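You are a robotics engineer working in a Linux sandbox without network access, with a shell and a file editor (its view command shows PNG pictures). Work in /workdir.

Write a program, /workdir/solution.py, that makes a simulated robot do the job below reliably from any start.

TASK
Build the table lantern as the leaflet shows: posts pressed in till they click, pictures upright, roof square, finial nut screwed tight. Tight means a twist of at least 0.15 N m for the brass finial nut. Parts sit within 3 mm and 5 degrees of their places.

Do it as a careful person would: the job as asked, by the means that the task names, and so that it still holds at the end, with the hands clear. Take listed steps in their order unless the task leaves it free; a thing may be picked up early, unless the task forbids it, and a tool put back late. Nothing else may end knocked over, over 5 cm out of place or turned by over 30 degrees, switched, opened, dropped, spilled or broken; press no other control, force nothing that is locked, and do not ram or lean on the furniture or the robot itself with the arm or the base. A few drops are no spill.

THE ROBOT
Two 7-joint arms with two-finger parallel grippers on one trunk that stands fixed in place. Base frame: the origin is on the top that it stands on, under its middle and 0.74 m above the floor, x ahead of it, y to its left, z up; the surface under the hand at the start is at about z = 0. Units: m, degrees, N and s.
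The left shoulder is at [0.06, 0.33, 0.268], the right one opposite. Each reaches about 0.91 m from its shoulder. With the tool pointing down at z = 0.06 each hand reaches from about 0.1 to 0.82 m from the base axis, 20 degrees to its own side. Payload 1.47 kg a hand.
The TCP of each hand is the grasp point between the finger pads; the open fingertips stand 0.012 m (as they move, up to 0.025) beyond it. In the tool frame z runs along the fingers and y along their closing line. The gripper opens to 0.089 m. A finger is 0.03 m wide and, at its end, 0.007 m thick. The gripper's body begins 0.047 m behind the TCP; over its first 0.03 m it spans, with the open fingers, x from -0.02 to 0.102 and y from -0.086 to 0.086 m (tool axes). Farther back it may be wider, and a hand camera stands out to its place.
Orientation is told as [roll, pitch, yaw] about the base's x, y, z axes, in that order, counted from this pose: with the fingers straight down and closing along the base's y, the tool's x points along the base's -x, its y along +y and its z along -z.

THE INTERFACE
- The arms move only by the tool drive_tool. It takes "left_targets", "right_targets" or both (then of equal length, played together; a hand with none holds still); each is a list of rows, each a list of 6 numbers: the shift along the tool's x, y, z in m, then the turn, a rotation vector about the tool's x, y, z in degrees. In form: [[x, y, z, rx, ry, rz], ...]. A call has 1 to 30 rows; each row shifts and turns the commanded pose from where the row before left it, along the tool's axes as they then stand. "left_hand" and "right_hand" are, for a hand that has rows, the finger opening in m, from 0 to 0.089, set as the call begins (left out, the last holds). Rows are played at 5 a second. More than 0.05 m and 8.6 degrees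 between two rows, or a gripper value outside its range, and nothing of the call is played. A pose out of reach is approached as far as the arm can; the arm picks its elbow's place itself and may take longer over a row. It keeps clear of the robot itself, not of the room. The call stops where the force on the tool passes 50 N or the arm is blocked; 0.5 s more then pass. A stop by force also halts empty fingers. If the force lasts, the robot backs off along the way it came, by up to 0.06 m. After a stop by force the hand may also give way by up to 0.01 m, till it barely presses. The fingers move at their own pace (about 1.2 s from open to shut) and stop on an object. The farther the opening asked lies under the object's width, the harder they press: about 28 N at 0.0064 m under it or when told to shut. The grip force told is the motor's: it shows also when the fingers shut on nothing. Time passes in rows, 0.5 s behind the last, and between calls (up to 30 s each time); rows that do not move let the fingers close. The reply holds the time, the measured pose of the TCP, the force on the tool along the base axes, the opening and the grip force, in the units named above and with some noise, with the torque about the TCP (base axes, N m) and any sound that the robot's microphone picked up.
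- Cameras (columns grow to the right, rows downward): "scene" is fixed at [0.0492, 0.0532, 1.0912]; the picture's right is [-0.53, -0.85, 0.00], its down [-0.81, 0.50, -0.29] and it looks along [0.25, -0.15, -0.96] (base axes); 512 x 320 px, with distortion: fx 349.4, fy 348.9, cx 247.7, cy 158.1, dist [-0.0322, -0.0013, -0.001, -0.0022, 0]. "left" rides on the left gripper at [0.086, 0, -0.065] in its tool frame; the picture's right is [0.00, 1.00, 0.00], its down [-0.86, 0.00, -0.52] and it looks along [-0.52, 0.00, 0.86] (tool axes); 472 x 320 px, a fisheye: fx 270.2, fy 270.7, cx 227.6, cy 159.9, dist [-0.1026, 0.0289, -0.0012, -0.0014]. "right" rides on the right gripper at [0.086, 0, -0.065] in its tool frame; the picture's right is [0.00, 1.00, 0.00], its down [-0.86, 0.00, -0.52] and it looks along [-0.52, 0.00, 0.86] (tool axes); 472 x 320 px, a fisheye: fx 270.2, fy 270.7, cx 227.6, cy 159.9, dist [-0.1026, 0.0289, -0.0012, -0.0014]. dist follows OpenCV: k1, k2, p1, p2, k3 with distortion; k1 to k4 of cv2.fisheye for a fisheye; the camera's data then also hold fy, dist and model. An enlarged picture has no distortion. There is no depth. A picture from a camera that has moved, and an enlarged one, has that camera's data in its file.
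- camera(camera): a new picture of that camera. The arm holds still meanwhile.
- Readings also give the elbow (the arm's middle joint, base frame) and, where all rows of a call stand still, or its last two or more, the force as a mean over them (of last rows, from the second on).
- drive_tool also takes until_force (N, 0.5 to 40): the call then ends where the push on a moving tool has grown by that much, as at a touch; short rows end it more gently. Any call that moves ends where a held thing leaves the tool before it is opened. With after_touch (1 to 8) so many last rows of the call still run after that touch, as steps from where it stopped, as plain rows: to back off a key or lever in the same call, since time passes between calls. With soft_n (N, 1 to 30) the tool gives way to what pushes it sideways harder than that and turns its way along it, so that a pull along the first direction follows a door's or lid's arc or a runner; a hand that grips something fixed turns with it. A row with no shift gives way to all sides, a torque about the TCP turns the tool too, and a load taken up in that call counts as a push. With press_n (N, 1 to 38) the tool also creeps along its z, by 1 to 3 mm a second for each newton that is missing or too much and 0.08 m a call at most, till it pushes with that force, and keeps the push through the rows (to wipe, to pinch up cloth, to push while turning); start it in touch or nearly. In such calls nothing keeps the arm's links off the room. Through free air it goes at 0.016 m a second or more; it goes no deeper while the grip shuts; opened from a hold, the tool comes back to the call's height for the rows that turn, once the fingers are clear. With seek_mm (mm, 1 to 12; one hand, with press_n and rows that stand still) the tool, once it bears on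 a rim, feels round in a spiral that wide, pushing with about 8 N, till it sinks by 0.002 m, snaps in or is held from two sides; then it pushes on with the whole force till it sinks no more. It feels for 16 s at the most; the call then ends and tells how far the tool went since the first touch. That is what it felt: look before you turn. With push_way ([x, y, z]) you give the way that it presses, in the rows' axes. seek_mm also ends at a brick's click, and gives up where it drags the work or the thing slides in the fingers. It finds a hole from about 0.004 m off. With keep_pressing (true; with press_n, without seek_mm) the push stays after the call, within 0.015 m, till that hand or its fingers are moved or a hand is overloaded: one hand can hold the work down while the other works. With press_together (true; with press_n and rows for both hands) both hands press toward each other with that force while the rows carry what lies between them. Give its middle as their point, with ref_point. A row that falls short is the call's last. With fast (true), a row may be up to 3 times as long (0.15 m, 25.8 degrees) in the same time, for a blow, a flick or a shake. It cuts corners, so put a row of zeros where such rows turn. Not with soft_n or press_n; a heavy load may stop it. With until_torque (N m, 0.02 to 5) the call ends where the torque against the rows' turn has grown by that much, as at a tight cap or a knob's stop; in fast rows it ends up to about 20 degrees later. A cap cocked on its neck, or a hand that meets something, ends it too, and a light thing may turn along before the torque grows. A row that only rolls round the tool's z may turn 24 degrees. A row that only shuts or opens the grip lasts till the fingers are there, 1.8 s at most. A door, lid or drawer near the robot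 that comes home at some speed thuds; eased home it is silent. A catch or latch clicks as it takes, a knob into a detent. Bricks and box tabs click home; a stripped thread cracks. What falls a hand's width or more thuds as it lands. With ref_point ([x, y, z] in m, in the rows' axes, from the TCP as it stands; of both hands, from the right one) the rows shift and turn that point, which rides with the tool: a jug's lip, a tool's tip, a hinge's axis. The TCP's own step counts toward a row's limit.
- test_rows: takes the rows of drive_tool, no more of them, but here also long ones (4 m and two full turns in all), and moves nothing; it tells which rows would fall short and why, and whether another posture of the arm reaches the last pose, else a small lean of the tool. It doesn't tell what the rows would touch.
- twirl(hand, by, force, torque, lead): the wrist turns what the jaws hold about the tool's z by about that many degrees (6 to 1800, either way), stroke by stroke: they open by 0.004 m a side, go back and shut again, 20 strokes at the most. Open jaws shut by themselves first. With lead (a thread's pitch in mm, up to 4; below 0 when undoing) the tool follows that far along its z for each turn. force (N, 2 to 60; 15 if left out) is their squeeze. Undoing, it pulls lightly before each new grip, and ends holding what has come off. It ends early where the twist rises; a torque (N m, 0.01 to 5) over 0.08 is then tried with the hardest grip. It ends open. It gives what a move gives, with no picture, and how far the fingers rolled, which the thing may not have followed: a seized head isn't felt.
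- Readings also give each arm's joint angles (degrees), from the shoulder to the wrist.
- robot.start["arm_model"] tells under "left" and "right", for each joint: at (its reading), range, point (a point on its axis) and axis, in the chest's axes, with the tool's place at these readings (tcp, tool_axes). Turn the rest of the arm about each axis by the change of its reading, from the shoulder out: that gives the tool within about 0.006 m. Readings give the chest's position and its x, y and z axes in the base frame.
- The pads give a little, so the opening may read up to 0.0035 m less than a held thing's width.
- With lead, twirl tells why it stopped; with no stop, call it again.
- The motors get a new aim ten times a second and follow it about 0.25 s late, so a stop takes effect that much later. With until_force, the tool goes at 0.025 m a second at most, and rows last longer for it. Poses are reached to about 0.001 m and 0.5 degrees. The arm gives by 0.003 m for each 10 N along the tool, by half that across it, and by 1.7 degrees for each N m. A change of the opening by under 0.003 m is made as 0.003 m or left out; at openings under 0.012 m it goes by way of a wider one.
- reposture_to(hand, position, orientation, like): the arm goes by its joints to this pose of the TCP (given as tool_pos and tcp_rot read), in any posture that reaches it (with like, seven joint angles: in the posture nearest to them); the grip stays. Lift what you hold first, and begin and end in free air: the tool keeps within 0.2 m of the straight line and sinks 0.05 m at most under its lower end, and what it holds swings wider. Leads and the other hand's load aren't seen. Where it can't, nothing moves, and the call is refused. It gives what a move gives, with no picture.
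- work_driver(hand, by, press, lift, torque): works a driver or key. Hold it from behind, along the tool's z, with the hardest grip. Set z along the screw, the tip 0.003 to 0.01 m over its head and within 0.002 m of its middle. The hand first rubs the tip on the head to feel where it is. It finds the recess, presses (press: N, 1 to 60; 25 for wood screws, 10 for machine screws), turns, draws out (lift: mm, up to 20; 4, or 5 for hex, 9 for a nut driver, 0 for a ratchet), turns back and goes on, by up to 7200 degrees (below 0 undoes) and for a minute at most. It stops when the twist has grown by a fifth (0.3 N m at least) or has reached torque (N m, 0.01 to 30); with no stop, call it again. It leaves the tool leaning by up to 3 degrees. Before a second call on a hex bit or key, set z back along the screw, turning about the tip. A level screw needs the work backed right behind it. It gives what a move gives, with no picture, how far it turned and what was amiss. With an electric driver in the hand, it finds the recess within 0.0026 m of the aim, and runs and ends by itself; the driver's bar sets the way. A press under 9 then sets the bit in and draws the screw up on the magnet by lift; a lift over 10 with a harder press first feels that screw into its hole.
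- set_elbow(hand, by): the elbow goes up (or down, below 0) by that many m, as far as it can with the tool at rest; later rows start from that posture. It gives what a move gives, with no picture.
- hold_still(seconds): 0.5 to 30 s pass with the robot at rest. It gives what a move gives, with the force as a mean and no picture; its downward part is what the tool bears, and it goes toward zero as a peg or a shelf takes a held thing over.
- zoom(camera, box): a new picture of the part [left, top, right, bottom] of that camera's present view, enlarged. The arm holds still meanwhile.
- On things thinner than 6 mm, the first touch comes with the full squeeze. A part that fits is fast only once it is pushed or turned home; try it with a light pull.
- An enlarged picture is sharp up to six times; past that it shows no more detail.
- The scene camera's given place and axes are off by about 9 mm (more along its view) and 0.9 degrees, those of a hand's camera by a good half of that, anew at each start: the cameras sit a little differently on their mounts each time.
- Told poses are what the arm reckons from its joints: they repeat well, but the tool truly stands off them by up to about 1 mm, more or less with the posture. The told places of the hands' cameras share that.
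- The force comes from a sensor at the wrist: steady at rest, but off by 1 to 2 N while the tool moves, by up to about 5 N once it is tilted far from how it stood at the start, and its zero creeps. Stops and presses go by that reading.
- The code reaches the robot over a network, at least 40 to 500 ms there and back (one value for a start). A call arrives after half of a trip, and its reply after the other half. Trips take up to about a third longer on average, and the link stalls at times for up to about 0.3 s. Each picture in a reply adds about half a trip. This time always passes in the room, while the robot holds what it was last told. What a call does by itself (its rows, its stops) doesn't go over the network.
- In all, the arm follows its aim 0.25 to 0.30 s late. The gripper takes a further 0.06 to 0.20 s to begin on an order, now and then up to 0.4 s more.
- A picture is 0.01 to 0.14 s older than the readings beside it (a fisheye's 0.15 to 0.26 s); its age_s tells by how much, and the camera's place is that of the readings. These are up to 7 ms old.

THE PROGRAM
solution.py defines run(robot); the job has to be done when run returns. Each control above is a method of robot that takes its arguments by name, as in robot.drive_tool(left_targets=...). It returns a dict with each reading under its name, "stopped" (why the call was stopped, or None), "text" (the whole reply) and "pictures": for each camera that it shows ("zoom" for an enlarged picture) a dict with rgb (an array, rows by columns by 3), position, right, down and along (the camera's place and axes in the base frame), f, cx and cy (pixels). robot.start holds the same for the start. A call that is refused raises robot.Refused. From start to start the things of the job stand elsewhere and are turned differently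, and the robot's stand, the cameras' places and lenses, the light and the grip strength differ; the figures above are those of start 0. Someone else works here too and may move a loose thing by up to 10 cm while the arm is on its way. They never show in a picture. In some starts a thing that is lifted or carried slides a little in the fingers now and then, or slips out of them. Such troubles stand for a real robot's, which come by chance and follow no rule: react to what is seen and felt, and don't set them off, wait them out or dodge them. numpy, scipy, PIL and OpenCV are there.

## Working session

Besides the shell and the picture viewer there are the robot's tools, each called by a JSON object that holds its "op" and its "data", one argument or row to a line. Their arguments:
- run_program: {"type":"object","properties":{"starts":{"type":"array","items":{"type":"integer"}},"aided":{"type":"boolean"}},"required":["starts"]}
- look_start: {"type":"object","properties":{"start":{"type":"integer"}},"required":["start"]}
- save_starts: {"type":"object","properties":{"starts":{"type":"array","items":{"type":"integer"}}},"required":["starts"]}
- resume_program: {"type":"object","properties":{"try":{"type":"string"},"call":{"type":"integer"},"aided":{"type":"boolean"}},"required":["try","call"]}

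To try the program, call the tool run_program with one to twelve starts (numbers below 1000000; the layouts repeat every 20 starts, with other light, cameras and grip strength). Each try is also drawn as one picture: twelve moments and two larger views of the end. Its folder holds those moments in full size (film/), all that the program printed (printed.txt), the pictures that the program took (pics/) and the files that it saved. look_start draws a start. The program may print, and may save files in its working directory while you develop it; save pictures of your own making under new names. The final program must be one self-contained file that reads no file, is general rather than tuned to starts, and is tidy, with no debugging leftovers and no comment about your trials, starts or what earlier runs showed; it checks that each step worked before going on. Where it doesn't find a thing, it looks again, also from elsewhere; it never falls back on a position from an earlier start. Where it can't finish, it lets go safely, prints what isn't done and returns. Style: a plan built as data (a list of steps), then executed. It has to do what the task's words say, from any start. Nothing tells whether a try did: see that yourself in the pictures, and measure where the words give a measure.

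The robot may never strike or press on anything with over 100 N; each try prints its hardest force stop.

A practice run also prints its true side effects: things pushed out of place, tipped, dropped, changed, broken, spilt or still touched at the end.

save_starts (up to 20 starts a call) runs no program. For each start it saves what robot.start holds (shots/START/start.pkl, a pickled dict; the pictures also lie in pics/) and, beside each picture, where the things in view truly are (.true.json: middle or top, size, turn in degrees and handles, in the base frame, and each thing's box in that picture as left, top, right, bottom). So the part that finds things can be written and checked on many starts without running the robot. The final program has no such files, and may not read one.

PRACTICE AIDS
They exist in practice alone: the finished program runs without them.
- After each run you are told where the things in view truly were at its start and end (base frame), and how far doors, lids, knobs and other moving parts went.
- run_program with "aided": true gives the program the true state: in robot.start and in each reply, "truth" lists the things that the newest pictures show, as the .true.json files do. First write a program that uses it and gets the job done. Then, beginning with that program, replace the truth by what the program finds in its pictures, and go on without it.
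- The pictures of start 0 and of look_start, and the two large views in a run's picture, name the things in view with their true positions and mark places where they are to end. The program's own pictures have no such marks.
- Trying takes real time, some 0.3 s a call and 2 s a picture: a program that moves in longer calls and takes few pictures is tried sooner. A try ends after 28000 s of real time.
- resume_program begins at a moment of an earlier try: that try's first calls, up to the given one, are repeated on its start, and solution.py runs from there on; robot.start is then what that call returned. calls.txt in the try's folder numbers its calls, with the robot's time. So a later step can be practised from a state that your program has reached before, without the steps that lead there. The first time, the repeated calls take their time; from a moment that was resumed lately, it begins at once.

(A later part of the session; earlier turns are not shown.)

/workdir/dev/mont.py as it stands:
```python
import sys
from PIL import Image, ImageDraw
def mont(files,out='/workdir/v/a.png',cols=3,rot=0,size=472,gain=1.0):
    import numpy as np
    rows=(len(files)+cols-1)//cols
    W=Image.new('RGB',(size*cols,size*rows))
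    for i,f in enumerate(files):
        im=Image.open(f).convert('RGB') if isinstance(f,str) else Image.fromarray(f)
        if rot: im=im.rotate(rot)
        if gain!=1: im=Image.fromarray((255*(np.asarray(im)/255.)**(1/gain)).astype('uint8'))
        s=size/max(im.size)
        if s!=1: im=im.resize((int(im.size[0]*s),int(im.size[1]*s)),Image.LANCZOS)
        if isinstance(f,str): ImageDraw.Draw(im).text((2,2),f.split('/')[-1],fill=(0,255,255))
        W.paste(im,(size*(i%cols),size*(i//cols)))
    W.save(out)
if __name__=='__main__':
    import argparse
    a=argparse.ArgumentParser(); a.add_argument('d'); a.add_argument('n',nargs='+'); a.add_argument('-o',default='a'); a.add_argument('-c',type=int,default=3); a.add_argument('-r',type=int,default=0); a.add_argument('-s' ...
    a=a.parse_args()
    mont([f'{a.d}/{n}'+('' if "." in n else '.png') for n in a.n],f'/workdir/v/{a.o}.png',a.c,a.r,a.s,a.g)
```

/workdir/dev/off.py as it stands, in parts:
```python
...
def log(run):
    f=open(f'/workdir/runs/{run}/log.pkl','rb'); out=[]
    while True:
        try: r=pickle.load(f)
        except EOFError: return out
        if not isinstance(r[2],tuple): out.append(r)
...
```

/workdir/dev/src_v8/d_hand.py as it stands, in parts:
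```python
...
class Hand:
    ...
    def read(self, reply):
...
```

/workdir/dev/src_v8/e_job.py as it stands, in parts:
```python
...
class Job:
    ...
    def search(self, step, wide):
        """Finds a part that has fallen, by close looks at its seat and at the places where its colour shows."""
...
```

View /workdir/v/a.png

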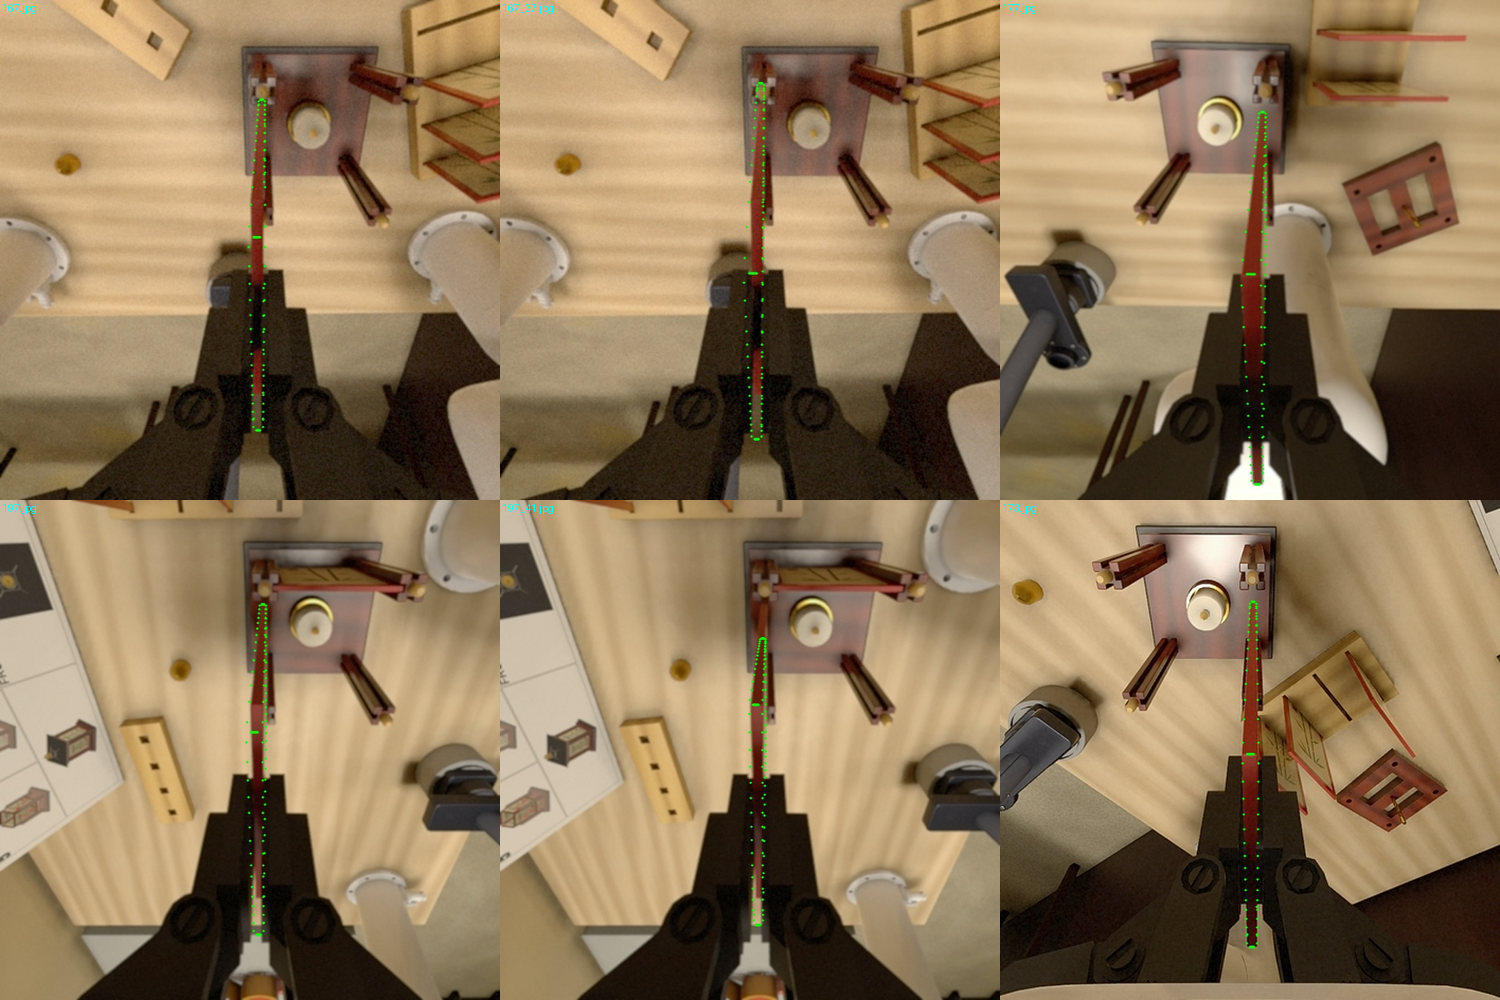

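```bash
cd /workdir; awk '/STEP panel 1/,/STEP panel 2/' runs/035_start255/dev.txt | grep -E "in hand moved|PANE \[" | cut -c1-110 | tail -9;  awk '/STEP panel 1/,/STEP panel 2/' runs/035_start255/dev.txt | sed -E 's/ T=\[[^]]*\]//; s/ J=\[[^]]*\]//; s/stopped in row//' | cut -c1-150 | tail -16; awk '/STEP top frame/,/STEP roof/' runs/035_start255/dev.txt | grep -E "fit.*BASE|find BASE" | cut -c1-150; for s in 241 252; do grep -E "locate|strays" runs/035_start$s/dev.txt | cut -c1-170 | head -5; done
```

```text
    fit 191 PANE [272.2 -45.7 205.5 | [-0.2  5.6] yaw 178.8] d=[-0.  -0.2 -6.3] [-0.  -1.8  0. ] score 0.70 n 
    in hand moved [-2.  -0.1 14.6] [-0.  0.  0.]
    fit 243 PANE [281.0 -47.2 195.2 | [0.2 7.8] yaw 178.8] d=[ -0.5  -0.  -15.8] [0.  0.1 0. ] score 0.73 n 12
    in hand moved [ 3.9 -0.  23.5] [-0.  0.  0.]
    fit 295 PANE [231.5 -44.7 216.1 | [0.3 9.3] yaw -1.3] d=[0.3 0.2 4.5] [0.  2.1 0. ] score 0.77 n 128
    in hand moved [4.9 0.1 2.8] [-0.   2.1 -0. ]
    fit 347 PANE [229.8 -45.2 220.0 | [-0.3  9.1] yaw -1.2] d=[0.4 0.2 8. ] [-0.  -0.4  0. ] score 0.63 n 128
    fit 347 PANE [231.9 -45.2 196.4 | [-0.3  6.9] yaw -1.2] d=[  1.6   0.3 -15.1] [-0.  -2.5 -0. ] score 0.69 
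    in hand moved [-1.2  0.1  0.2] [ 0. -0.  0.]
  #376 556s drive r6 until_force=9 p=[251.5,-40.5,210.0] r=[0.4,-10.2,-1.2] F=[0.4,0.4,-1.2] o=3.5 g=25.1  3 (right hand): FORCE
    touch [2.8 5.3 6.0 | [ 0.4 -0.6] yaw 0.0]
  #377 558s drive r2  p=[250.8,-41.1,213.9] r=[0.4,-10.1,-0.8] F=[1.3,2.4,-1.0] o=3.5 g=26.0 
  #378 559s drive r6 until_force=4 p=[250.2,-40.8,207.7] r=[0.3,-10.2,-0.7] F=[-0.1,0.7,-0.2] o=3.5 g=24.8  3 (right hand): FORCE
    touch [1.5 4.7 3.7 | [ 0.3 -0.6] yaw 0.5]
  #379 560s drive r10 until_force=9 p=[250.1,-40.7,207.2] r=[0.4,-10.2,-1.0] F=[0.2,2.2,-0.3] o=3.5 g=25.0  5 (right hand): FORCE
    touch [1.4 5.1 3.2 | [ 0.4 -0.6] yaw 0.2]
  #380 562s drive r2 right_hand=0.024 p=[249.4,-41.6,207.1] r=[0.4,-10.2,-1.0] F=[0.3,0.1,-0.7] o=24.0 g=0.1 
  #381 564s drive r6  p=[249.7,-42.1,299.0] r=[0.4,-10.2,-1.0] F=[0.4,0.2,-0.9] o=24.0 g=0.0 heard: thud
    fit 382 PANEL [255.1 -40.9 30.0 | [0. 0.] yaw 1.4] d=[-2.   4.5  0. ] [0.  0.  2.6] score 0.38 n 37
  #384 566s drive r6 right_hand=0.089 p=[252.8,-44.5,336.9] r=[0.1,-0.2,-14.5] F=[0.7,0.1,-0.6] o=88.7 g=0.1 
    fit 385 PANEL [256.7 -41.2 30.0 | [0. 0.] yaw 1.8] d=[-0.4  4.2  0. ] [0. 0. 3.] score 0.35 n 54
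  #387 571s drive r16 right_hand=0.089 p=[257.4,-41.6,336.7] r=[0.1,0.1,-104.7] F=[0.6,0.0,-0.4] o=88.7 g=0.1 
    fit 388 PANEL [260.2 -42.2 30.0 | [0. 0.] yaw -5.5] d=[3.1 3.3 0. ] [ 0.   0.  -4.4] score 0.44 n 64
=== state s7 at call 388
STEP panel 2
    find BASE+SOCK+CAND+POST+PANE 1 1.46 [256.0 -95.7 -0.0 | [0. 0.] yaw -1.3] moved 1
    fit 533 BASE+SOCK+CAND+POST+PANE [257.3 -95.1 -0.0 | [0. 0.] yaw -1.3] d=[1.3 0.7 0. ] [0. 0. 0.] score 0.78 n 329
    strays ['[488.0 -224.0 0.0 | [0. 0.] yaw 151.9]', '[524.0 -260.0 0.0 | [0. 0.] yaw -46.0]', '[460.0 -188.0 0.0 | [0. 0.] yaw 40.5]']
    locate 285 [428.8 -145.5 163.0 | [-5.2 -7.2] yaw 35.8] tilt 9 score 0.41 n 611 cpu 119
    locate 294 [522.1 -250.4 41.6 | [-4.1 36. ] yaw 140.8] tilt 36 score 0.45 n 591 cpu 83
    locate 303 [525.1 -255.3 40.0 | [-1.1 33.8] yaw 138.8] tilt 34 score 0.43 n 645 cpu 82
    locate 312 [425.7 -153.3 27.7 | [21.3  5.5] yaw 35.5] tilt 22 score 0.49 n 207 cpu 55
    strays ['[408.0 -516.0 0.0 | [0. 0.] yaw -172.6]', '[356.0 -528.0 0.0 | [0. 0.] yaw -162.5]', '[412.0 -548.0 0.0 | [0. 0.] yaw -172.6]']
    locate 317 [408.0 -516.0 0.0 | [0. 0.] yaw 0.0] tilt 0 score 0.00 n 0 cpu 110
    locate 326 [356.0 -528.0 0.0 | [0. 0.] yaw 0.0] tilt 0 score 0.00 n 0 cpu 85
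    locate 335 [412.0 -548.0 0.0 | [0. 0.] yaw 0.0] tilt 0 score 0.00 n 0 cpu 96
    strays ['[400.0 -520.0 0.0 | [0. 0.] yaw -172.6]', '[392.0 -432.0 0.0 | [0. 0.] yaw -172.6]', '[404.0 -552.0 0.0 | [0. 0.] yaw 10.1]']
```

```bash
cd /workdir; python3 - <<'E'
exec(open('/workdir/dev/off.py').read())
mont(['/workdir/runs/'+f+'.jpg' for f in ['035_start241/fits/294','035_start241/fits/297','035_start241/fits/300','035_start252/fits/317','035_start252/fits/320','035_start252/fits/323']],size=420)
for run,n in(('035_start241',297),('035_start252',320)):
    L=log(run); print([t for t in L[n][2]['truth'] if 'frame' in t['name']])
E
python3 - <<'E'
import glob,re,collections,numpy as np
d=collections.defaultdict(list)
for f in glob.glob('/workdir/runs/0[23][2389]_*/dev.txt'):
    if f.split('/')[3][:3] not in('028','029','032','033'): continue
    for blk in open(f).read().split('STEP ')[1:]:
        name=blk.split('\n')[0].split()[0]; ls=[l for l in blk.split('\n') if l.startswith('    fit')]
        if name in('post','finial') or not ls: continue
        m=re.search(r'd=\[([^\]]*)\] \[([^\]]*)\] score (\S+) n (\d+)',ls[-1])
        if m: d[name].append([*map(float,m[1].split()),*map(float,m[2].split()),float(m[3]),int(m[4])])
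for k,v in d.items():
    v=np.array(v); print(k,len(v),'score',np.sort(v[:,6])[:6],'|d|max',np.abs(v[:,:2]).max(0),'yaw',np.abs(v[:,5]).max(),'n',np.percentile(v[:,7],[0,50]))
E
```

```text
[{'name': 'lantern top frame', 'centre': [0.533, -0.262, 0.028], 'size': [0.128, 0.128, 0.072], 'yaw': -41.0, 'tilt': 138, 'foot_top_z': [-0.042, 0.098]}]
[{'name': 'lantern top frame', 'centre': [0.407, -0.527, 0.033], 'size': [0.128, 0.128, 0.072], 'yaw': 10.0, 'tilt': 133, 'foot_top_z': [-0.039, 0.104]}]
socket 32 score [0.5  0.51 0.56 0.58 0.58 0.59] |d|max [1.5 1.2] yaw 0.0 n [90. 90.]
candle 32 score [0.6  0.6  0.6  0.63 0.63 0.63] |d|max [1.5 1.4] yaw 0.0 n [53. 67.]
panel 126 score [0.62 0.76 0.8  0.81 0.82 0.82] |d|max [2.3 1.9] yaw 1.0 n [44. 67.]
top 31 score [0.74 0.9  0.92 0.92 0.93 0.93] |d|max [1.1 1.1] yaw 0.3 n [204. 212.]
roof 31 score [0.78 0.8  0.8  0.81 0.81 0.83] |d|max [1.3 1.2] yaw 0.4 n [ 98. 100.]
```

View /workdir/v/a.png

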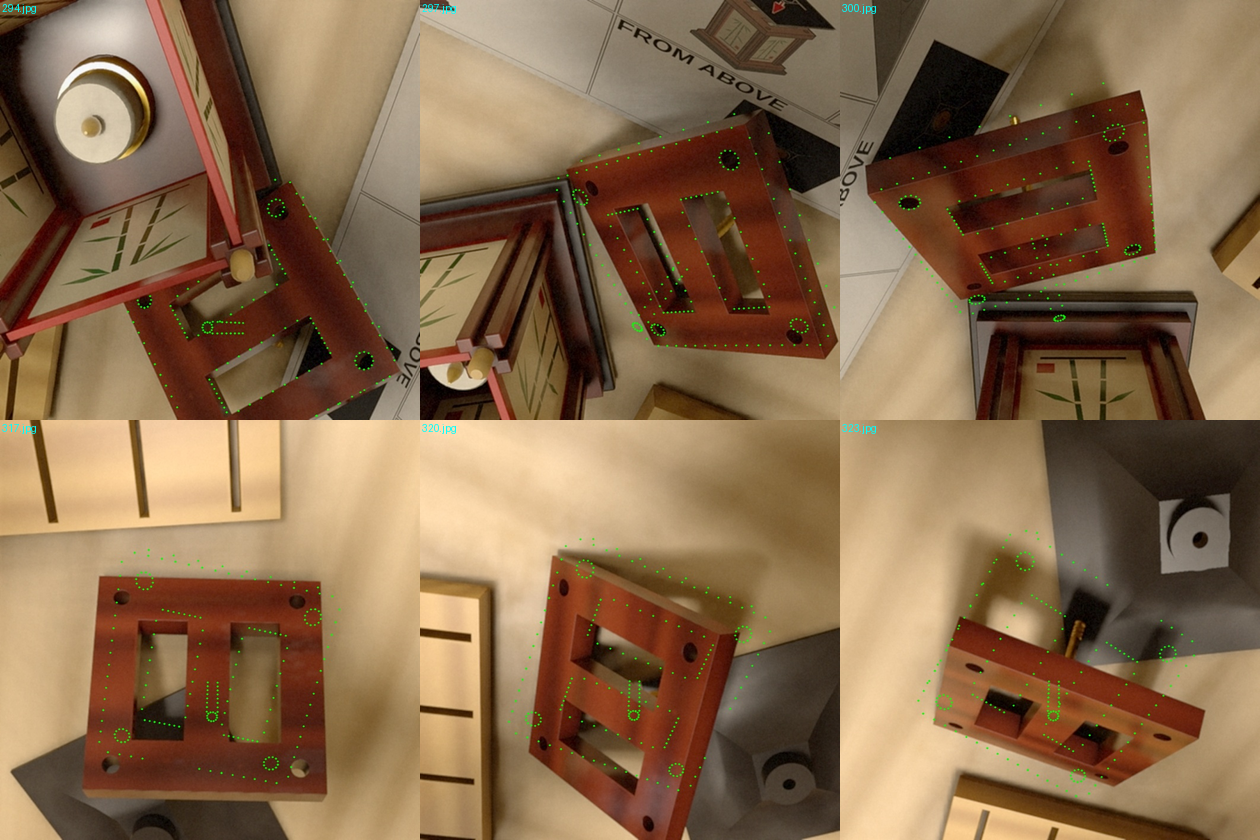

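```bash
cd /workdir; ls; ls dev dev/src; wc -l dev/src/*
```

```text
dev
pics
runs
shots
solution.py
start0
v
dev:
base.py
build.py
cal0l.npy
cal0r.npy
close.pkl
ed.py
fallen.py
inhand.py
lay.py
m1.py
m10.py
m11.py
m12.py
m13.py
m14.py
m2.py
m3.py
m4.py
m5.py
m6.py
m7.py
m8.py
m9.py
mech1.py
mont.py
mounts.pkl
moves.py
off.py
pr.py
resume.txt
slides.py
src
src_v1
src_v2
src_v6
src_v7
src_v8
state0.pkl
stats.py
sv.py
t1.py
t10.py
t11.py
t12.py
t13.py
t14.py
t15.py
t16.py
t17.py
t18.py
t19.py
t2.py
t20.py
t21.py
t22.py
t23.py
t24.py
t25.py
t26.py
t27.py
t3.py
t4.py
t5.py
t6.py
t7.py
t8.py
t9.py
truth.py
vis0.py

dev/src:
a_geom.py
b_vision.py
c_find.py
d_hand.py
e_job.py
z_dev.py
  320 dev/src/a_geom.py
  202 dev/src/b_vision.py
  146 dev/src/c_find.py
  209 dev/src/d_hand.py
  632 dev/src/e_job.py
  113 dev/src/z_dev.py
 1622 total
```

```bash
cd /workdir; cat dev/src/a_geom.py dev/src/b_vision.py
```

```text
"""Builds the table lantern of the leaflet: socket, candle, posts, panels, top frame, roof, nut.

Parts are found in the hand cameras by colour and measured by fitting their edges. Each camera is
first calibrated on the lantern's base. Lengths are in metres, angles in radians unless named.
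"""
import contextlib
import functools
import itertools
from collections import Counter, namedtuple

import cv2
import numpy as np
from scipy.spatial import ConvexHull
from scipy.spatial.transform import Rotation

DEG = np.pi / 180
QUARTER = np.pi / 2
MM = 0.001


class Trouble(Exception):
    """A step went wrong in a way that a fresh attempt may mend."""


class Lost(Trouble):
    """A thing is not where it was thought to be."""


class Stuck(Trouble):
    """An arm did not get where it was sent."""


# ---------------------------------------------------------------- poses (4 x 4 matrices)

def pose_of(position=(0, 0, 0), turn=(0, 0, 0)):
    pose = np.eye(4)
    pose[:3, :3] = Rotation.from_rotvec(np.array(turn, float)).as_matrix()
    pose[:3, 3] = position
    return pose


def flat(x=0.0, y=0.0, z=0.0, yaw=0.0):
    return pose_of((x, y, z), (0, 0, yaw))


def inverse(pose):
    return np.linalg.inv(pose)


def carry(pose, points):
    return np.asarray(points, float) @ pose[:3, :3].T + pose[:3, 3]


def shifted(pose, shift):
    return pose_of(shift) @ pose


def raised(pose, height):
    return shifted(pose, (0, 0, height))


def turn_of(pose):
    return Rotation.from_matrix(pose[:3, :3]).as_rotvec()


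def yaw_of(pose):
    return np.arctan2(pose[1, 0] - pose[0, 1], pose[0, 0] + pose[1, 1])


def lean_of(pose):
    return np.arccos(np.clip(pose[2, 2], -1, 1))


def upright(pose):
    return flat(*pose[:3, 3], yaw_of(pose))


def wrap(angle, period=2 * np.pi):
    return (angle + period / 2) % period - period / 2


def apart(a, b):
    """Distance between two poses, seen from above."""
    return np.hypot(*(a[:2, 3] - b[:2, 3]))


DOWN = np.diag([-1.0, 1, -1, 1])        # the tool with its fingers down, closing along y
CORNERS = [(1, 1), (-1, 1), (-1, -1), (1, -1)]


# ---------------------------------------------------------------- shapes of the parts

Item = namedtuple("Item", "shape pose")


def line(a, b, count, trim=0.1):
    """Samples of a straight edge: rows of point and direction."""
    a, b = np.array(a, float), np.array(b, float)
    steps = np.linspace(trim, 1 - trim, count)[:, None]
    return np.hstack([a + (b - a) * steps, np.tile((b - a) / np.linalg.norm(b - a), (count, 1))])


def outline(half_x, half_y, z, count, at=(0, 0), trim=0.1):
    ends = [(at[0] + i * half_x, at[1] + j * half_y, z) for i, j in CORNERS]
    return np.vstack([line(ends[k - 1], ends[k], count, trim) for k in range(4)])


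def ring(radius, z, count, at=(0, 0)):
    a = np.arange(count) * 2 * np.pi / count
    return np.column_stack([at[0] + radius * np.cos(a), at[1] + radius * np.sin(a), np.full(count, z),
                            -np.sin(a), np.cos(a), np.zeros(count)])


def block(half_x, half_y, low, high, at=(0, 0)):
    return np.array([(at[0] + i * half_x, at[1] + j * half_y, z) for i, j in CORNERS for z in (low, high)])


def drum(*levels, at=(0, 0)):
    """Corner points of a round body, from pairs of radius and height."""
    return np.vstack([ring(radius, z, 20, at)[:, :3] for radius, z in levels])


def skin_of(solid, spacing=6 * MM):
    """Points spread over the surface of a convex solid."""
    points = []
    for corners in solid[ConvexHull(solid).simplices]:
        count = int(np.ceil(np.linalg.norm(corners - np.roll(corners, 1, axis=0), axis=1).max() / spacing))
        shares = np.array([(i, j, count - i - j) for i in range(count + 1) for j in range(count + 1 - i)])
        points.append(shares @ corners / count)
    points = np.vstack(points)
    return points[np.unique((points / spacing * 2).round(), axis=0, return_index=True)[1]]


def wall_outline(wall, eye):
    """Edge samples where a smooth round wall turns away from the eye: along its bands and round its bends."""
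    radii, heights = wall.T
    level = radii[:-1] + np.diff(radii) * (eye[2] - heights[:-1]) / np.diff(heights)
    distance, bearing = np.hypot(*eye[:2]), np.arctan2(eye[1], eye[0])
    for k, ((r0, z0), (r1, z1)) in enumerate(zip(wall, wall[1:])):
        if distance > abs(level[k]) + 0.15 * abs(eye[2] - z1):
            for a in bearing + np.arccos(level[k] / distance) * np.array([-1, 1]):
                x, y = np.cos(a), np.sin(a)
                yield line((r0 * x, r0 * y, z0), (r1 * x, r1 * y, z1), 8 if z1 - z0 > 0.012 else 4)
        if k:
            bend = ring(r0, z0, int(r0 / 0.00035))
            toward = bend[:, :2] @ eye[:2] / r0
            yield bend[(toward > level[k - 1]) != (toward > level[k])]


def spots(xs, ys, zs):
    return np.array(list(itertools.product(xs, ys, zs)), float)


class Shape:
    """A rigid thing, given in mm: its sharp edges, its convex solids and its round walls.

    A wall is a list of pairs of radius and height. `probes` tell the thing by colour: each is a colour,
    points, and a weight that is negative where the colour should be absent.
    """

    def __init__(self, edges, solids, walls=(), probes=()):
        self.probes = [(colour, points[:, :3] * MM, weight) for colour, points, weight in probes]
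        self.colour = probes[0][0] if probes else None
        self.edges = np.vstack(edges) * [MM, MM, MM, 1, 1, 1] if edges else np.zeros((0, 6))
        self.walls = [np.array(wall) * MM for wall in walls]
        self.solids = [solid * MM for solid in solids]
        self.faces = [np.unique(ConvexHull(solid).equations.round(7), axis=0) for solid in self.solids]
        self.points = np.vstack(self.solids)
        self.top = self.points[:, 2].max()
        self.radius = np.hypot(*self.points[:, :2].T).max()

    def skin(self):
        return np.vstack([skin_of(solid) for solid in self.solids])

    def samples(self, eye):
        """The edges, with the outlines of the round walls as they show from the eye."""
        return np.vstack([self.edges, *(row for wall in self.walls for row in wall_outline(wall, eye))])

    def hides(self, points, eye):
        """Which of the points lie behind this shape, seen from the eye; all in its own frame."""
        hidden = np.zeros(len(points), bool)
        for faces in self.faces:
            start = points @ faces[:, :3].T + faces[:, 3] + 0.25 * MM
            slope = (eye - points) @ faces[:, :3].T
            cross = -start / np.where(np.abs(slope) < 1e-12, 1e-12, slope)
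            enters = np.where(slope < 0, cross, 0).max(axis=1)
            leaves = np.where(slope >= 0, cross, 1).min(axis=1)
            hidden |= np.maximum(enters, 0) < np.minimum(leaves, 1)
        return hidden


class Group:
    """Several shapes fixed to one another, used like one.

    Only edges within the `levels` count, and only the colours of the `marks`, if any are given.
    """

    def __init__(self, items, levels=(-1, 1), marks=()):
        self.items, self.levels = list(items), levels
        marks = marks or self.items
        self.probes = [(colour, carry(pose, points), weight / len(marks))
                       for shape, pose in marks for colour, points, weight in shape.probes]
        self.points = np.vstack([carry(pose, shape.points) for shape, pose in self.items])
        self.top = self.points[:, 2].max()
        self.radius = np.hypot(*self.points[:, :2].T).max()

    @property
    def skin(self):
        return np.vstack([carry(pose, shape.skin) for shape, pose in self.items])

    def samples(self, eye):
        rows = [(shape.samples(carry(inverse(pose), eye)), pose) for shape, pose in self.items]
        edges = np.vstack([np.hstack([carry(pose, e[:, :3]), e[:, 3:] @ pose[:3, :3].T]) for e, pose in rows])
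        return edges[(edges[:, 2] >= self.levels[0]) & (edges[:, 2] <= self.levels[1])]

    def hides(self, points, eye):
        return np.any([shape.hides(carry(inverse(pose), points), carry(inverse(pose), eye))
                       for shape, pose in self.items], axis=0)


def post_edges():
    edges = [ring(2.2, 167, 10), ring(4, 163, 12), outline(6, 6, 0, 4)]
    for i, j in CORNERS:
        edges.append(outline(3.2, 3.2, 153.7, 3, at=(5.8 * i, 5.8 * j), trim=0.25))
        edges.append(line((8.8 * i, 8.8 * j, 14), (8.8 * i, 8.8 * j, 154), 14, 0.03))
        edges.append(line((6 * i, 6 * j, 0), (6 * i, 6 * j, 14), 3))
        edges.append(line((3 * i, 9 * j, 14), (9 * i, 9 * j, 14), 2, 0.3))
        edges.append(line((9 * i, 3 * j, 14), (9 * i, 9 * j, 14), 2, 0.3))
    return edges


HOLES = [(50 * i, 50 * j) for i, j in CORNERS]
BASE = Shape([outline(68, 68, 30, 16, trim=0.05), ring(24, 30, 32)]
             + [outline(6.3, 6.3, 30, 4, hole, 0.25) for hole in HOLES],
             [block(68, 68, 12, 30), block(75, 75, 0, 12)],
             probes=[("red", np.vstack([outline(61, 61, 30, 5), ring(35, 30, 12)]), 1),
                     ("red", outline(84, 84, 30, 5), -0.6), ("red", ring(12, 20, 6), -0.4)])
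SOCKET = Shape([ring(23.1, 34, 40), ring(20.25, 34, 40), ring(23.1, 1, 40)],
               [drum((23.1, 1), (23.1, 34), (22, 0))], walls=[[(23.1, 2), (23.1, 34)]],
               probes=[("brass", np.vstack([ring(18, 30, 10), ring(8, 20, 3)]), 1), ("brass", ring(36, 20, 10), -1)])
CANDLE = Shape([ring(17, 61.5, 40), ring(18.3, 1.5, 40)],
               [drum((17.3, 0), (18.3, 1.5), (18.5, 59), (17, 61.5)), drum((2, 61.5), (4.4, 67), (0.5, 80))],
               walls=[[(18.3, 2), (18.5, 59), (17, 61.5)], [(2.5, 62.5), (4.4, 67), (0.8, 79)]],
               probes=[("white", np.vstack([ring(12, 60, 8), ring(8, 30, 4)]), 1), ("white", ring(34, 40, 10), -1)])
POST = Shape(post_edges(),
             [block(6, 6, 0, 14), block(5, 5, 14, 154), drum((4, 154), (4, 163), (2.2, 167))]
             + [block(3.2, 3.2, 14, 154, (5.8 * i, 5.8 * j)) for i, j in CORNERS], walls=[[(4, 154), (4, 163)]],
             probes=[("brown", spots([0], [0], range(40, 150, 16)), 1), ("brown", ring(24, 136, 8), -0.5),
                     ("brown", ring(24, 56, 8), -0.5)])
PANEL = Shape([line((-44.5, 1.8 * j, z), (44.5, 1.8 * j, z), 16, 0.03) for j in (-1, 1) for z in (0, 139)]
              + [line((44.5 * i, -1.8, z), (44.5 * i, 1.8, z), 12, 0.3) for i in (-1, 1) for z in (0, 139)]
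              + [line((44.5 * i, 1.8 * j, 0), (44.5 * i, 1.8 * j, 139), 14, 0.03) for i, j in CORNERS],
              [block(44.5, 1.8, 0, 139)],
              probes=[("red", spots([-36, -12, 12, 36], [-3, 3], [136]), 1), ("red", spots([-42, 42], [0], [88, 112]), 0.5),
                      ("red", spots([-24, 0, 24], [-22, 22], [136]), -1), ("red", spots([-58, 58], [0], [112, 136]), -0.4)])
FRAME = Shape([outline(64, 64, 16, 16, trim=0.05), outline(64, 64, 0, 8), ring(2.7, 72, 12)]
              + [outline(14, 36, 16, 8, (26 * i, 0)) for i in (-1, 1)]
              + [ring(4.8, 16, 12, hole) for hole in HOLES],
              [block(12, 64, 0, 16, (x, 0)) for x in (-52, 0, 52)]
              + [block(64, 14, 0, 16, (0, y)) for y in (-50, 50)] + [drum((3, 16), (3, 72))], walls=[[(3, 16), (3, 71)]],
              probes=[("red", outline(56, 56, 16, 5), 1), ("red", outline(76, 76, 16, 5), -0.6),
                      ("red", spots([-26, 26], [-20, 0, 20], [8]), -0.4)])
ROOF = Shape([outline(75, 75, 4, 20, trim=0.03), ring(4, 44, 16), ring(15, 44, 16)],
             [np.vstack([block(75, 75, 0, 4), block(18, 18, 27, 28)]), drum((15, 28), (15, 44))],
             probes=[("black", np.vstack([outline(68, 68, 8, 5), ring(40, 20, 8)]), 1), ("black", outline(86, 86, 0, 5), -1)])
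NUT = Shape([ring(12.8, 0, 36), ring(3, 0, 12)],
            [drum((12.8, 0), (12.8, 17), (9, 24), (2, 30))], walls=[[(12.8, 0), (12.8, 17), (9, 24), (2, 30)]],
            probes=[("brass", ring(6, 14, 6), 1), ("brass", ring(22, 14, 10), -1)])
POST_HOLDER = Shape([outline(100, 30, 22, 16)], [block(100, 30, 0, 22)],
                    probes=[("brown", spots([-125, 125], [0], [56, 136]), -1)])
PANEL_HOLDER = Shape([outline(50, 95, 30, 16)], [block(50, 95, 0, 30)],
                     probes=[("red", spots([-30, 0, 30], [-124, -116, 116, 124], [144]), -2)])
LEAFLET = Shape([line((-97, -210, 0), (-97, 210, 0), 30)],
                [np.vstack([block(97, 210, 0, 2), block(2, 210, 263, 265, (55, 0))])],
                probes=[("white", spots([-97 + 0.57 * z], range(-200, 201, 50), [z]), 1 / 3) for z in (10, 60, 120)]
                + [("white", spots([-112], range(-200, 201, 50), [0]), -0.5), ("white", spots([-80, -60], [-225, 225], [40]), -0.5)])
ROUND = (SOCKET, CANDLE, NUT)

# What is to be found on the table besides the base. Things that stand together form one lot.
LOTS = {
    "leaflet": [Item(LEAFLET, flat())],
    "panels": [Item(PANEL_HOLDER, flat())] + [Item(PANEL, flat(0, y, 0.006)) for y in (-0.072, -0.024, 0.024, 0.072)],
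    "posts": [Item(POST_HOLDER, flat())] + [Item(POST, flat(x, 0, 0.008)) for x in (-0.075, -0.025, 0.025, 0.075)],
    "frame": [Item(FRAME, flat())],
    "roof": [Item(ROOF, flat())],
    "candle": [Item(CANDLE, flat())],
    "socket": [Item(SOCKET, flat())],
    "nut": [Item(NUT, flat())],
}


def fingertip(opening):
    """How far the fingertips stand beyond the TCP."""
    return 0.0255 - 0.0135 * ((opening - 0.012) / 0.077) ** 2


def finger_shape(opening):
    """The fingers in the tool's frame, a little swollen, for telling what they hide."""
    gap, tip = opening / 2 / MM, fingertip(opening) / MM
    solids = []
    for side in (-1, 1):
        solids.append(block(17, 5, tip - 44, tip + 2, (0, side * (gap + 4))))
        solids.append(block(14, 9, tip - 50, tip - 2, (0, side * (gap + 9))))
        solids.append(block(19, 45, -60, tip - 38, (0, side * (gap + 41))))
    return Shape([], solids + [block(37, 60, -120, -44)])


def gripper_boxes(opening):
    """Boxes round the gripper and all the space behind it: from x, to x, half width, and z of the front."""
    half, tip = opening / 2, fingertip(opening)
    return [(-0.016, 0.016, half + 0.009, tip), (-0.016, 0.016, half + 0.019, tip - 0.025),
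            (-0.02, 0.02, half + 0.036, tip - 0.048), (-0.037, 0.037, min(half + 0.05, 0.087), -0.04),
            (0, 0.108, 0.03, -0.047), (-0.057, 0.05, 0.055, -0.08)]


def gripper_corners(opening):
    return np.vstack([spots([back, front], [-side, side], [end]) for back, front, side, end in gripper_boxes(opening)])


# ---------------------------------------------------------------- pictures and edge fitting

Fit = namedtuple("Fit", "pose score count")
X, Y, Z, ROLL, PITCH, YAW = range(6)    # the freedoms of a pose


class View:
    """A picture with its camera, whose `told` pose is corrected by `mount`."""

    def __init__(self, picture, told, mount, in_front=()):
        self.told = told
        self.focal = np.array([picture["f"], picture.get("fy", picture["f"])])
        self.centre = np.array([picture["cx"], picture["cy"]])
        self.fisheye = picture["dist"] if picture.get("model") == "fisheye" else None
        self.rgb = np.asarray(picture["rgb"])
        self.size = np.array(self.rgb.shape[1::-1])
        self.tone = 16 * np.sqrt(self.rgb.astype(np.float32) + 8)
        self.smooth = cv2.GaussianBlur(self.tone, (0, 0), 1.0)
        self.in_front, self.maps = list(in_front), {}
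        self.set_mount(mount)

    def set_mount(self, mount):
        self.pose = self.told @ pose_of(mount[:3], mount[3:])
        self.eye = self.pose[:3, 3]

    def project(self, points):
        local = (points - self.eye) @ self.pose[:3, :3]
        if self.fisheye is None:
            scale = 1 / np.maximum(local[..., 2], 1e-6)
        else:
            radius = np.hypot(local[..., 0], local[..., 1]) + 1e-12
            angle = np.minimum(np.arctan2(radius, local[..., 2]), 1.4)
            scale = angle * np.polyval([*self.fisheye[::-1], 1], angle ** 2) / radius
        return local[..., :2] * scale[..., None] * self.focal + self.centre

    def pixel_size(self, point):
        return np.linalg.norm(point - self.eye) / self.focal[0]

    def shows(self, points, items=()):
        """Which of the points are in the picture and behind none of the items."""
        pixels = self.project(points)
        seen = np.all((pixels > 4) & (pixels < self.size - 5), axis=1)
        for shape, pose in [*items, *self.in_front]:
            back = inverse(pose)
            seen[seen] = ~shape.hides(carry(back, points[seen]), carry(back, self.eye))
        return seen

    def visible_edges(self, item, others):
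        """The item's edge samples that show, in its own frame."""
        edges = item.shape.samples(carry(inverse(item.pose), self.eye))
        return edges[self.shows(carry(item.pose, edges[:, :3]), [item, *others])]

    def project_edges(self, edges, pose):
        """Pixels of the edge samples, and the edges' normals in the picture."""
        pixels = self.project(carry(pose, edges[:, :3]))
        along = self.project(carry(pose, edges[:, :3] + 0.1 * MM * edges[:, 3:])) - pixels
        along /= np.linalg.norm(along, axis=1, keepdims=True) + 1e-12
        return pixels, along[:, ::-1] * [-1, 1]

    def edge_offsets(self, pixels, normals, spread):
        """How far along each normal the likeliest edge lies, and how strong it is."""
        steps = np.arange(-2 * spread - 2, 2 * spread + 2.1, 0.5)
        across = pixels[:, None] + normals[:, None] * steps[None, :, None]
        profile = sum(sample(self.smooth, across + k * (normals[:, ::-1] * [1, -1])[:, None]) for k in (-2, 0, 2))
        slope = np.linalg.norm(profile[:, 2:] - profile[:, :-2], axis=2) / 3
        before, here, after, steps = slope[:, :-2], slope[:, 1:-1], slope[:, 2:], steps[2:-2]
        merit = ((here >= before) & (here > after)) * here ** 0.7 * np.exp(-0.5 * (steps / spread) ** 2)
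        best = np.arange(len(pixels)), merit.argmax(axis=1)
        bend = np.minimum(before[best] - 2 * here[best] + after[best], -1e-6)
        offset = steps[best[1]] + np.clip(0.25 * (before[best] - after[best]) / bend, -0.5, 0.5)
        return offset, here[best] * (merit[best] > 0)

    def edge_maps(self, blur):
        """Edge strength across each of eight directions."""
        if blur in self.maps:
            return self.maps[blur]
        image = cv2.GaussianBlur(self.tone, (0, 0), max(1.0, blur / 2))
        dx, dy = (cv2.Sobel(image, cv2.CV_32F, *order) / 8 for order in ((1, 0), (0, 1)))
        maps = []
        for a in np.arange(8) * np.pi / 8:
            across = np.linalg.norm(dx * np.cos(a) + dy * np.sin(a), axis=2)
            along = np.linalg.norm(dy * np.cos(a) - dx * np.sin(a), axis=2)
            strength = np.maximum(across - 0.5 * along, 0)
            maps.append(cv2.GaussianBlur(255 * strength / (strength + 5), (0, 0), blur / 2))
        return self.maps.setdefault(blur, np.round(maps).astype(np.uint8))


def sample(image, pixels):
    pixels = pixels.astype(np.float32)
    return cv2.remap(image, pixels[..., 0], pixels[..., 1], cv2.INTER_LINEAR, borderMode=cv2.BORDER_REPLICATE)


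def nudged(pose, change, frame):
    """The pose shifted along and turned about the axes of a frame."""
    return frame @ pose_of(change[:3], change[3:]) @ inverse(frame) @ pose


def grid_search(views, item, spans, others, frame, budget=3000, finest=0.5 * MM):
    """The pose, within the span of each freedom, at which the item's edges meet most edges.

    Returns it with the mean strength of these edges and the step of the grid.
    """
    offset = inverse(frame) @ item.pose
    levers = [1, 1, 1, *(np.linalg.norm(np.cross(axis, carry(offset, item.shape.points)), axis=1).max() for axis in np.eye(3))]
    travel = np.array([spans[k] * levers[k] for k in spans])
    pixel = min(view.pixel_size(frame[:3, 3]) for view in views)
    step = max(finest, pixel, (np.prod(2 * travel) / budget) ** (1 / len(spans)))
    axes = [np.linspace(-spans[k], spans[k], 2 * int(np.ceil(t / step)) + 1) for k, t in zip(spans, travel)]
    changes = np.zeros((np.prod([len(axis) for axis in axes]), 6))
    changes[:, list(spans)] = list(itertools.product(*axes))
    turns, shifts = frame[:3, :3] @ Rotation.from_rotvec(changes[:, 3:]).as_matrix(), carry(frame, changes[:, :3])
    total, count = np.zeros(len(changes)), 1
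    for view in views:
        edges = view.visible_edges(item, others)
        if len(edges) == 0:
            continue
        normals = view.project_edges(edges, item.pose)[1]
        way = np.round(np.arctan2(normals[:, 1], normals[:, 0]) * 8 / np.pi).astype(int) % 8
        maps = view.edge_maps(max(1, round(0.7 * step / view.pixel_size(frame[:3, 3]))))
        points, count = carry(offset, edges[:, :3]), count + len(edges)
        for first in range(0, len(changes), 50):
            some = slice(first, first + 50)
            pixels = view.project(points @ turns[some].transpose(0, 2, 1) + shifts[some, None])
            pixels = np.clip(pixels + 0.5, 0, view.size - 1).astype(int)
            total[some] += maps[way, pixels[..., 1], pixels[..., 0]].sum(axis=1)
    return nudged(item.pose, changes[total.argmax()], frame), total.max() / count, step


def edge_weights(offsets, strengths, spread):
    return np.clip(strengths / 8 - 0.2, 0, 1) / (1 + (2 * offsets / spread) ** 2) ** 2


def fit(views, item, spans, others=(), frame=None):
    """Fits an item to the pictures. `spans` tells, for each freedom that it has, how far it may be off.

    The freedoms are those of `frame`, or else the item's own. The score is the share of its visible edges
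    that the pictures bear out.
    """
    frame, free = item.pose if frame is None else frame, list(spans)
    pose, _, step = grid_search(views, item, spans, others, frame)
    if step > 1.2 * max(MM, views[0].pixel_size(frame[:3, 3])):
        pose, _, step = grid_search(views, Item(item.shape, pose), {k: spans[k] / 2.5 for k in free}, others, frame)
    prior = np.diag([1 / spans[k] ** 2 for k in free])
    moved = np.zeros(len(free))
    for turn, slack in enumerate(np.geomspace(step, 0.3 * MM, 7)):
        if turn % 3 == 0:
            shown = [(view, view.visible_edges(Item(item.shape, pose), others)) for view in views]
            shown = [(view, edges) for view, edges in shown if len(edges)]
        normal, pull, borne = prior.copy(), -prior @ moved, []
        for view, edges in shown:
            spread = max(1.5, slack / view.pixel_size(frame[:3, 3]))
            pixels, normals = view.project_edges(edges, pose)
            offsets, strengths = view.edge_offsets(pixels, normals, spread)
            slopes = np.column_stack([
                ((view.project(carry(nudged(pose, np.eye(6)[k] * 1e-5, frame), edges[:, :3])) - pixels)
                 * normals).sum(axis=1) / 1e-5 for k in free])
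            weighted = slopes.T * edge_weights(offsets, strengths, spread)
            normal, pull = normal + weighted @ slopes, pull + weighted @ offsets
            borne += list((np.abs(offsets) < spread) & (strengths > 2.5))
        change = np.zeros(6)
        change[free] = np.linalg.solve(normal, pull)
        moved += change[free]
        pose = nudged(pose, change, frame)
    return Fit(pose, float(np.mean(borne)) if borne else 0.0, len(borne))


def calibrate(views, sightings):
    """The camera's mount and the base's pose that agree best with all the views of the base.

    `sightings` holds the base's pose as fitted to each view alone. The arm is allowed a small error of
    its own in each view. Returns the mount, the pose and the share of the edges that were borne out.
    """
    yaw = yaw_of(sightings[0])
    start = np.array([0, 0, 0, 0, 0, 0, *sightings[0][:2, 3], yaw, *np.zeros(3 * len(views))])
    prior = np.diag(1 / np.array([4 * MM] * 3 + [0.4 * DEG] * 3 + [1] * 3 + [0.1 * MM] * 3 * len(views)) ** 2)
    x = start.copy()

    def pose_in(k, x):
        views[k].set_mount(x[:6])
        return shifted(flat(x[6], x[7], 0, x[8]), x[9 + 3 * k:12 + 3 * k])

    for turn in range(5):
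        normal, pull, borne = prior.copy(), prior @ (start - x), []
        for k, view in enumerate(views):
            seen = pose_in(k, x) if turn else sightings[k] @ flat(yaw=round((yaw - yaw_of(sightings[k])) / QUARTER) * QUARTER)
            edges = view.visible_edges(Item(BASE, seen), ())
            pixels, normals = view.project_edges(edges, seen)
            offsets, strengths = view.edge_offsets(pixels, normals, 2.0)
            targets = pixels + normals * offsets[:, None]

            def misses(x):
                points = carry(pose_in(k, x), edges[:, :3])
                return ((targets - view.project(points)) * normals).sum(axis=1)

            slopes = np.column_stack([(misses(x - 1e-6 * unit) - misses(x)) / 1e-6 for unit in np.eye(len(x))])
            weighted = slopes.T * edge_weights(offsets, strengths, 2.0)
            normal, pull = normal + weighted @ slopes, pull + weighted @ misses(x)
            borne += list((np.abs(offsets) < 1.5) & (strengths > 2.5))
        x += np.linalg.solve(normal, pull)
    return x[:6], flat(x[6], x[7], 0, x[8]), float(np.mean(borne))
```

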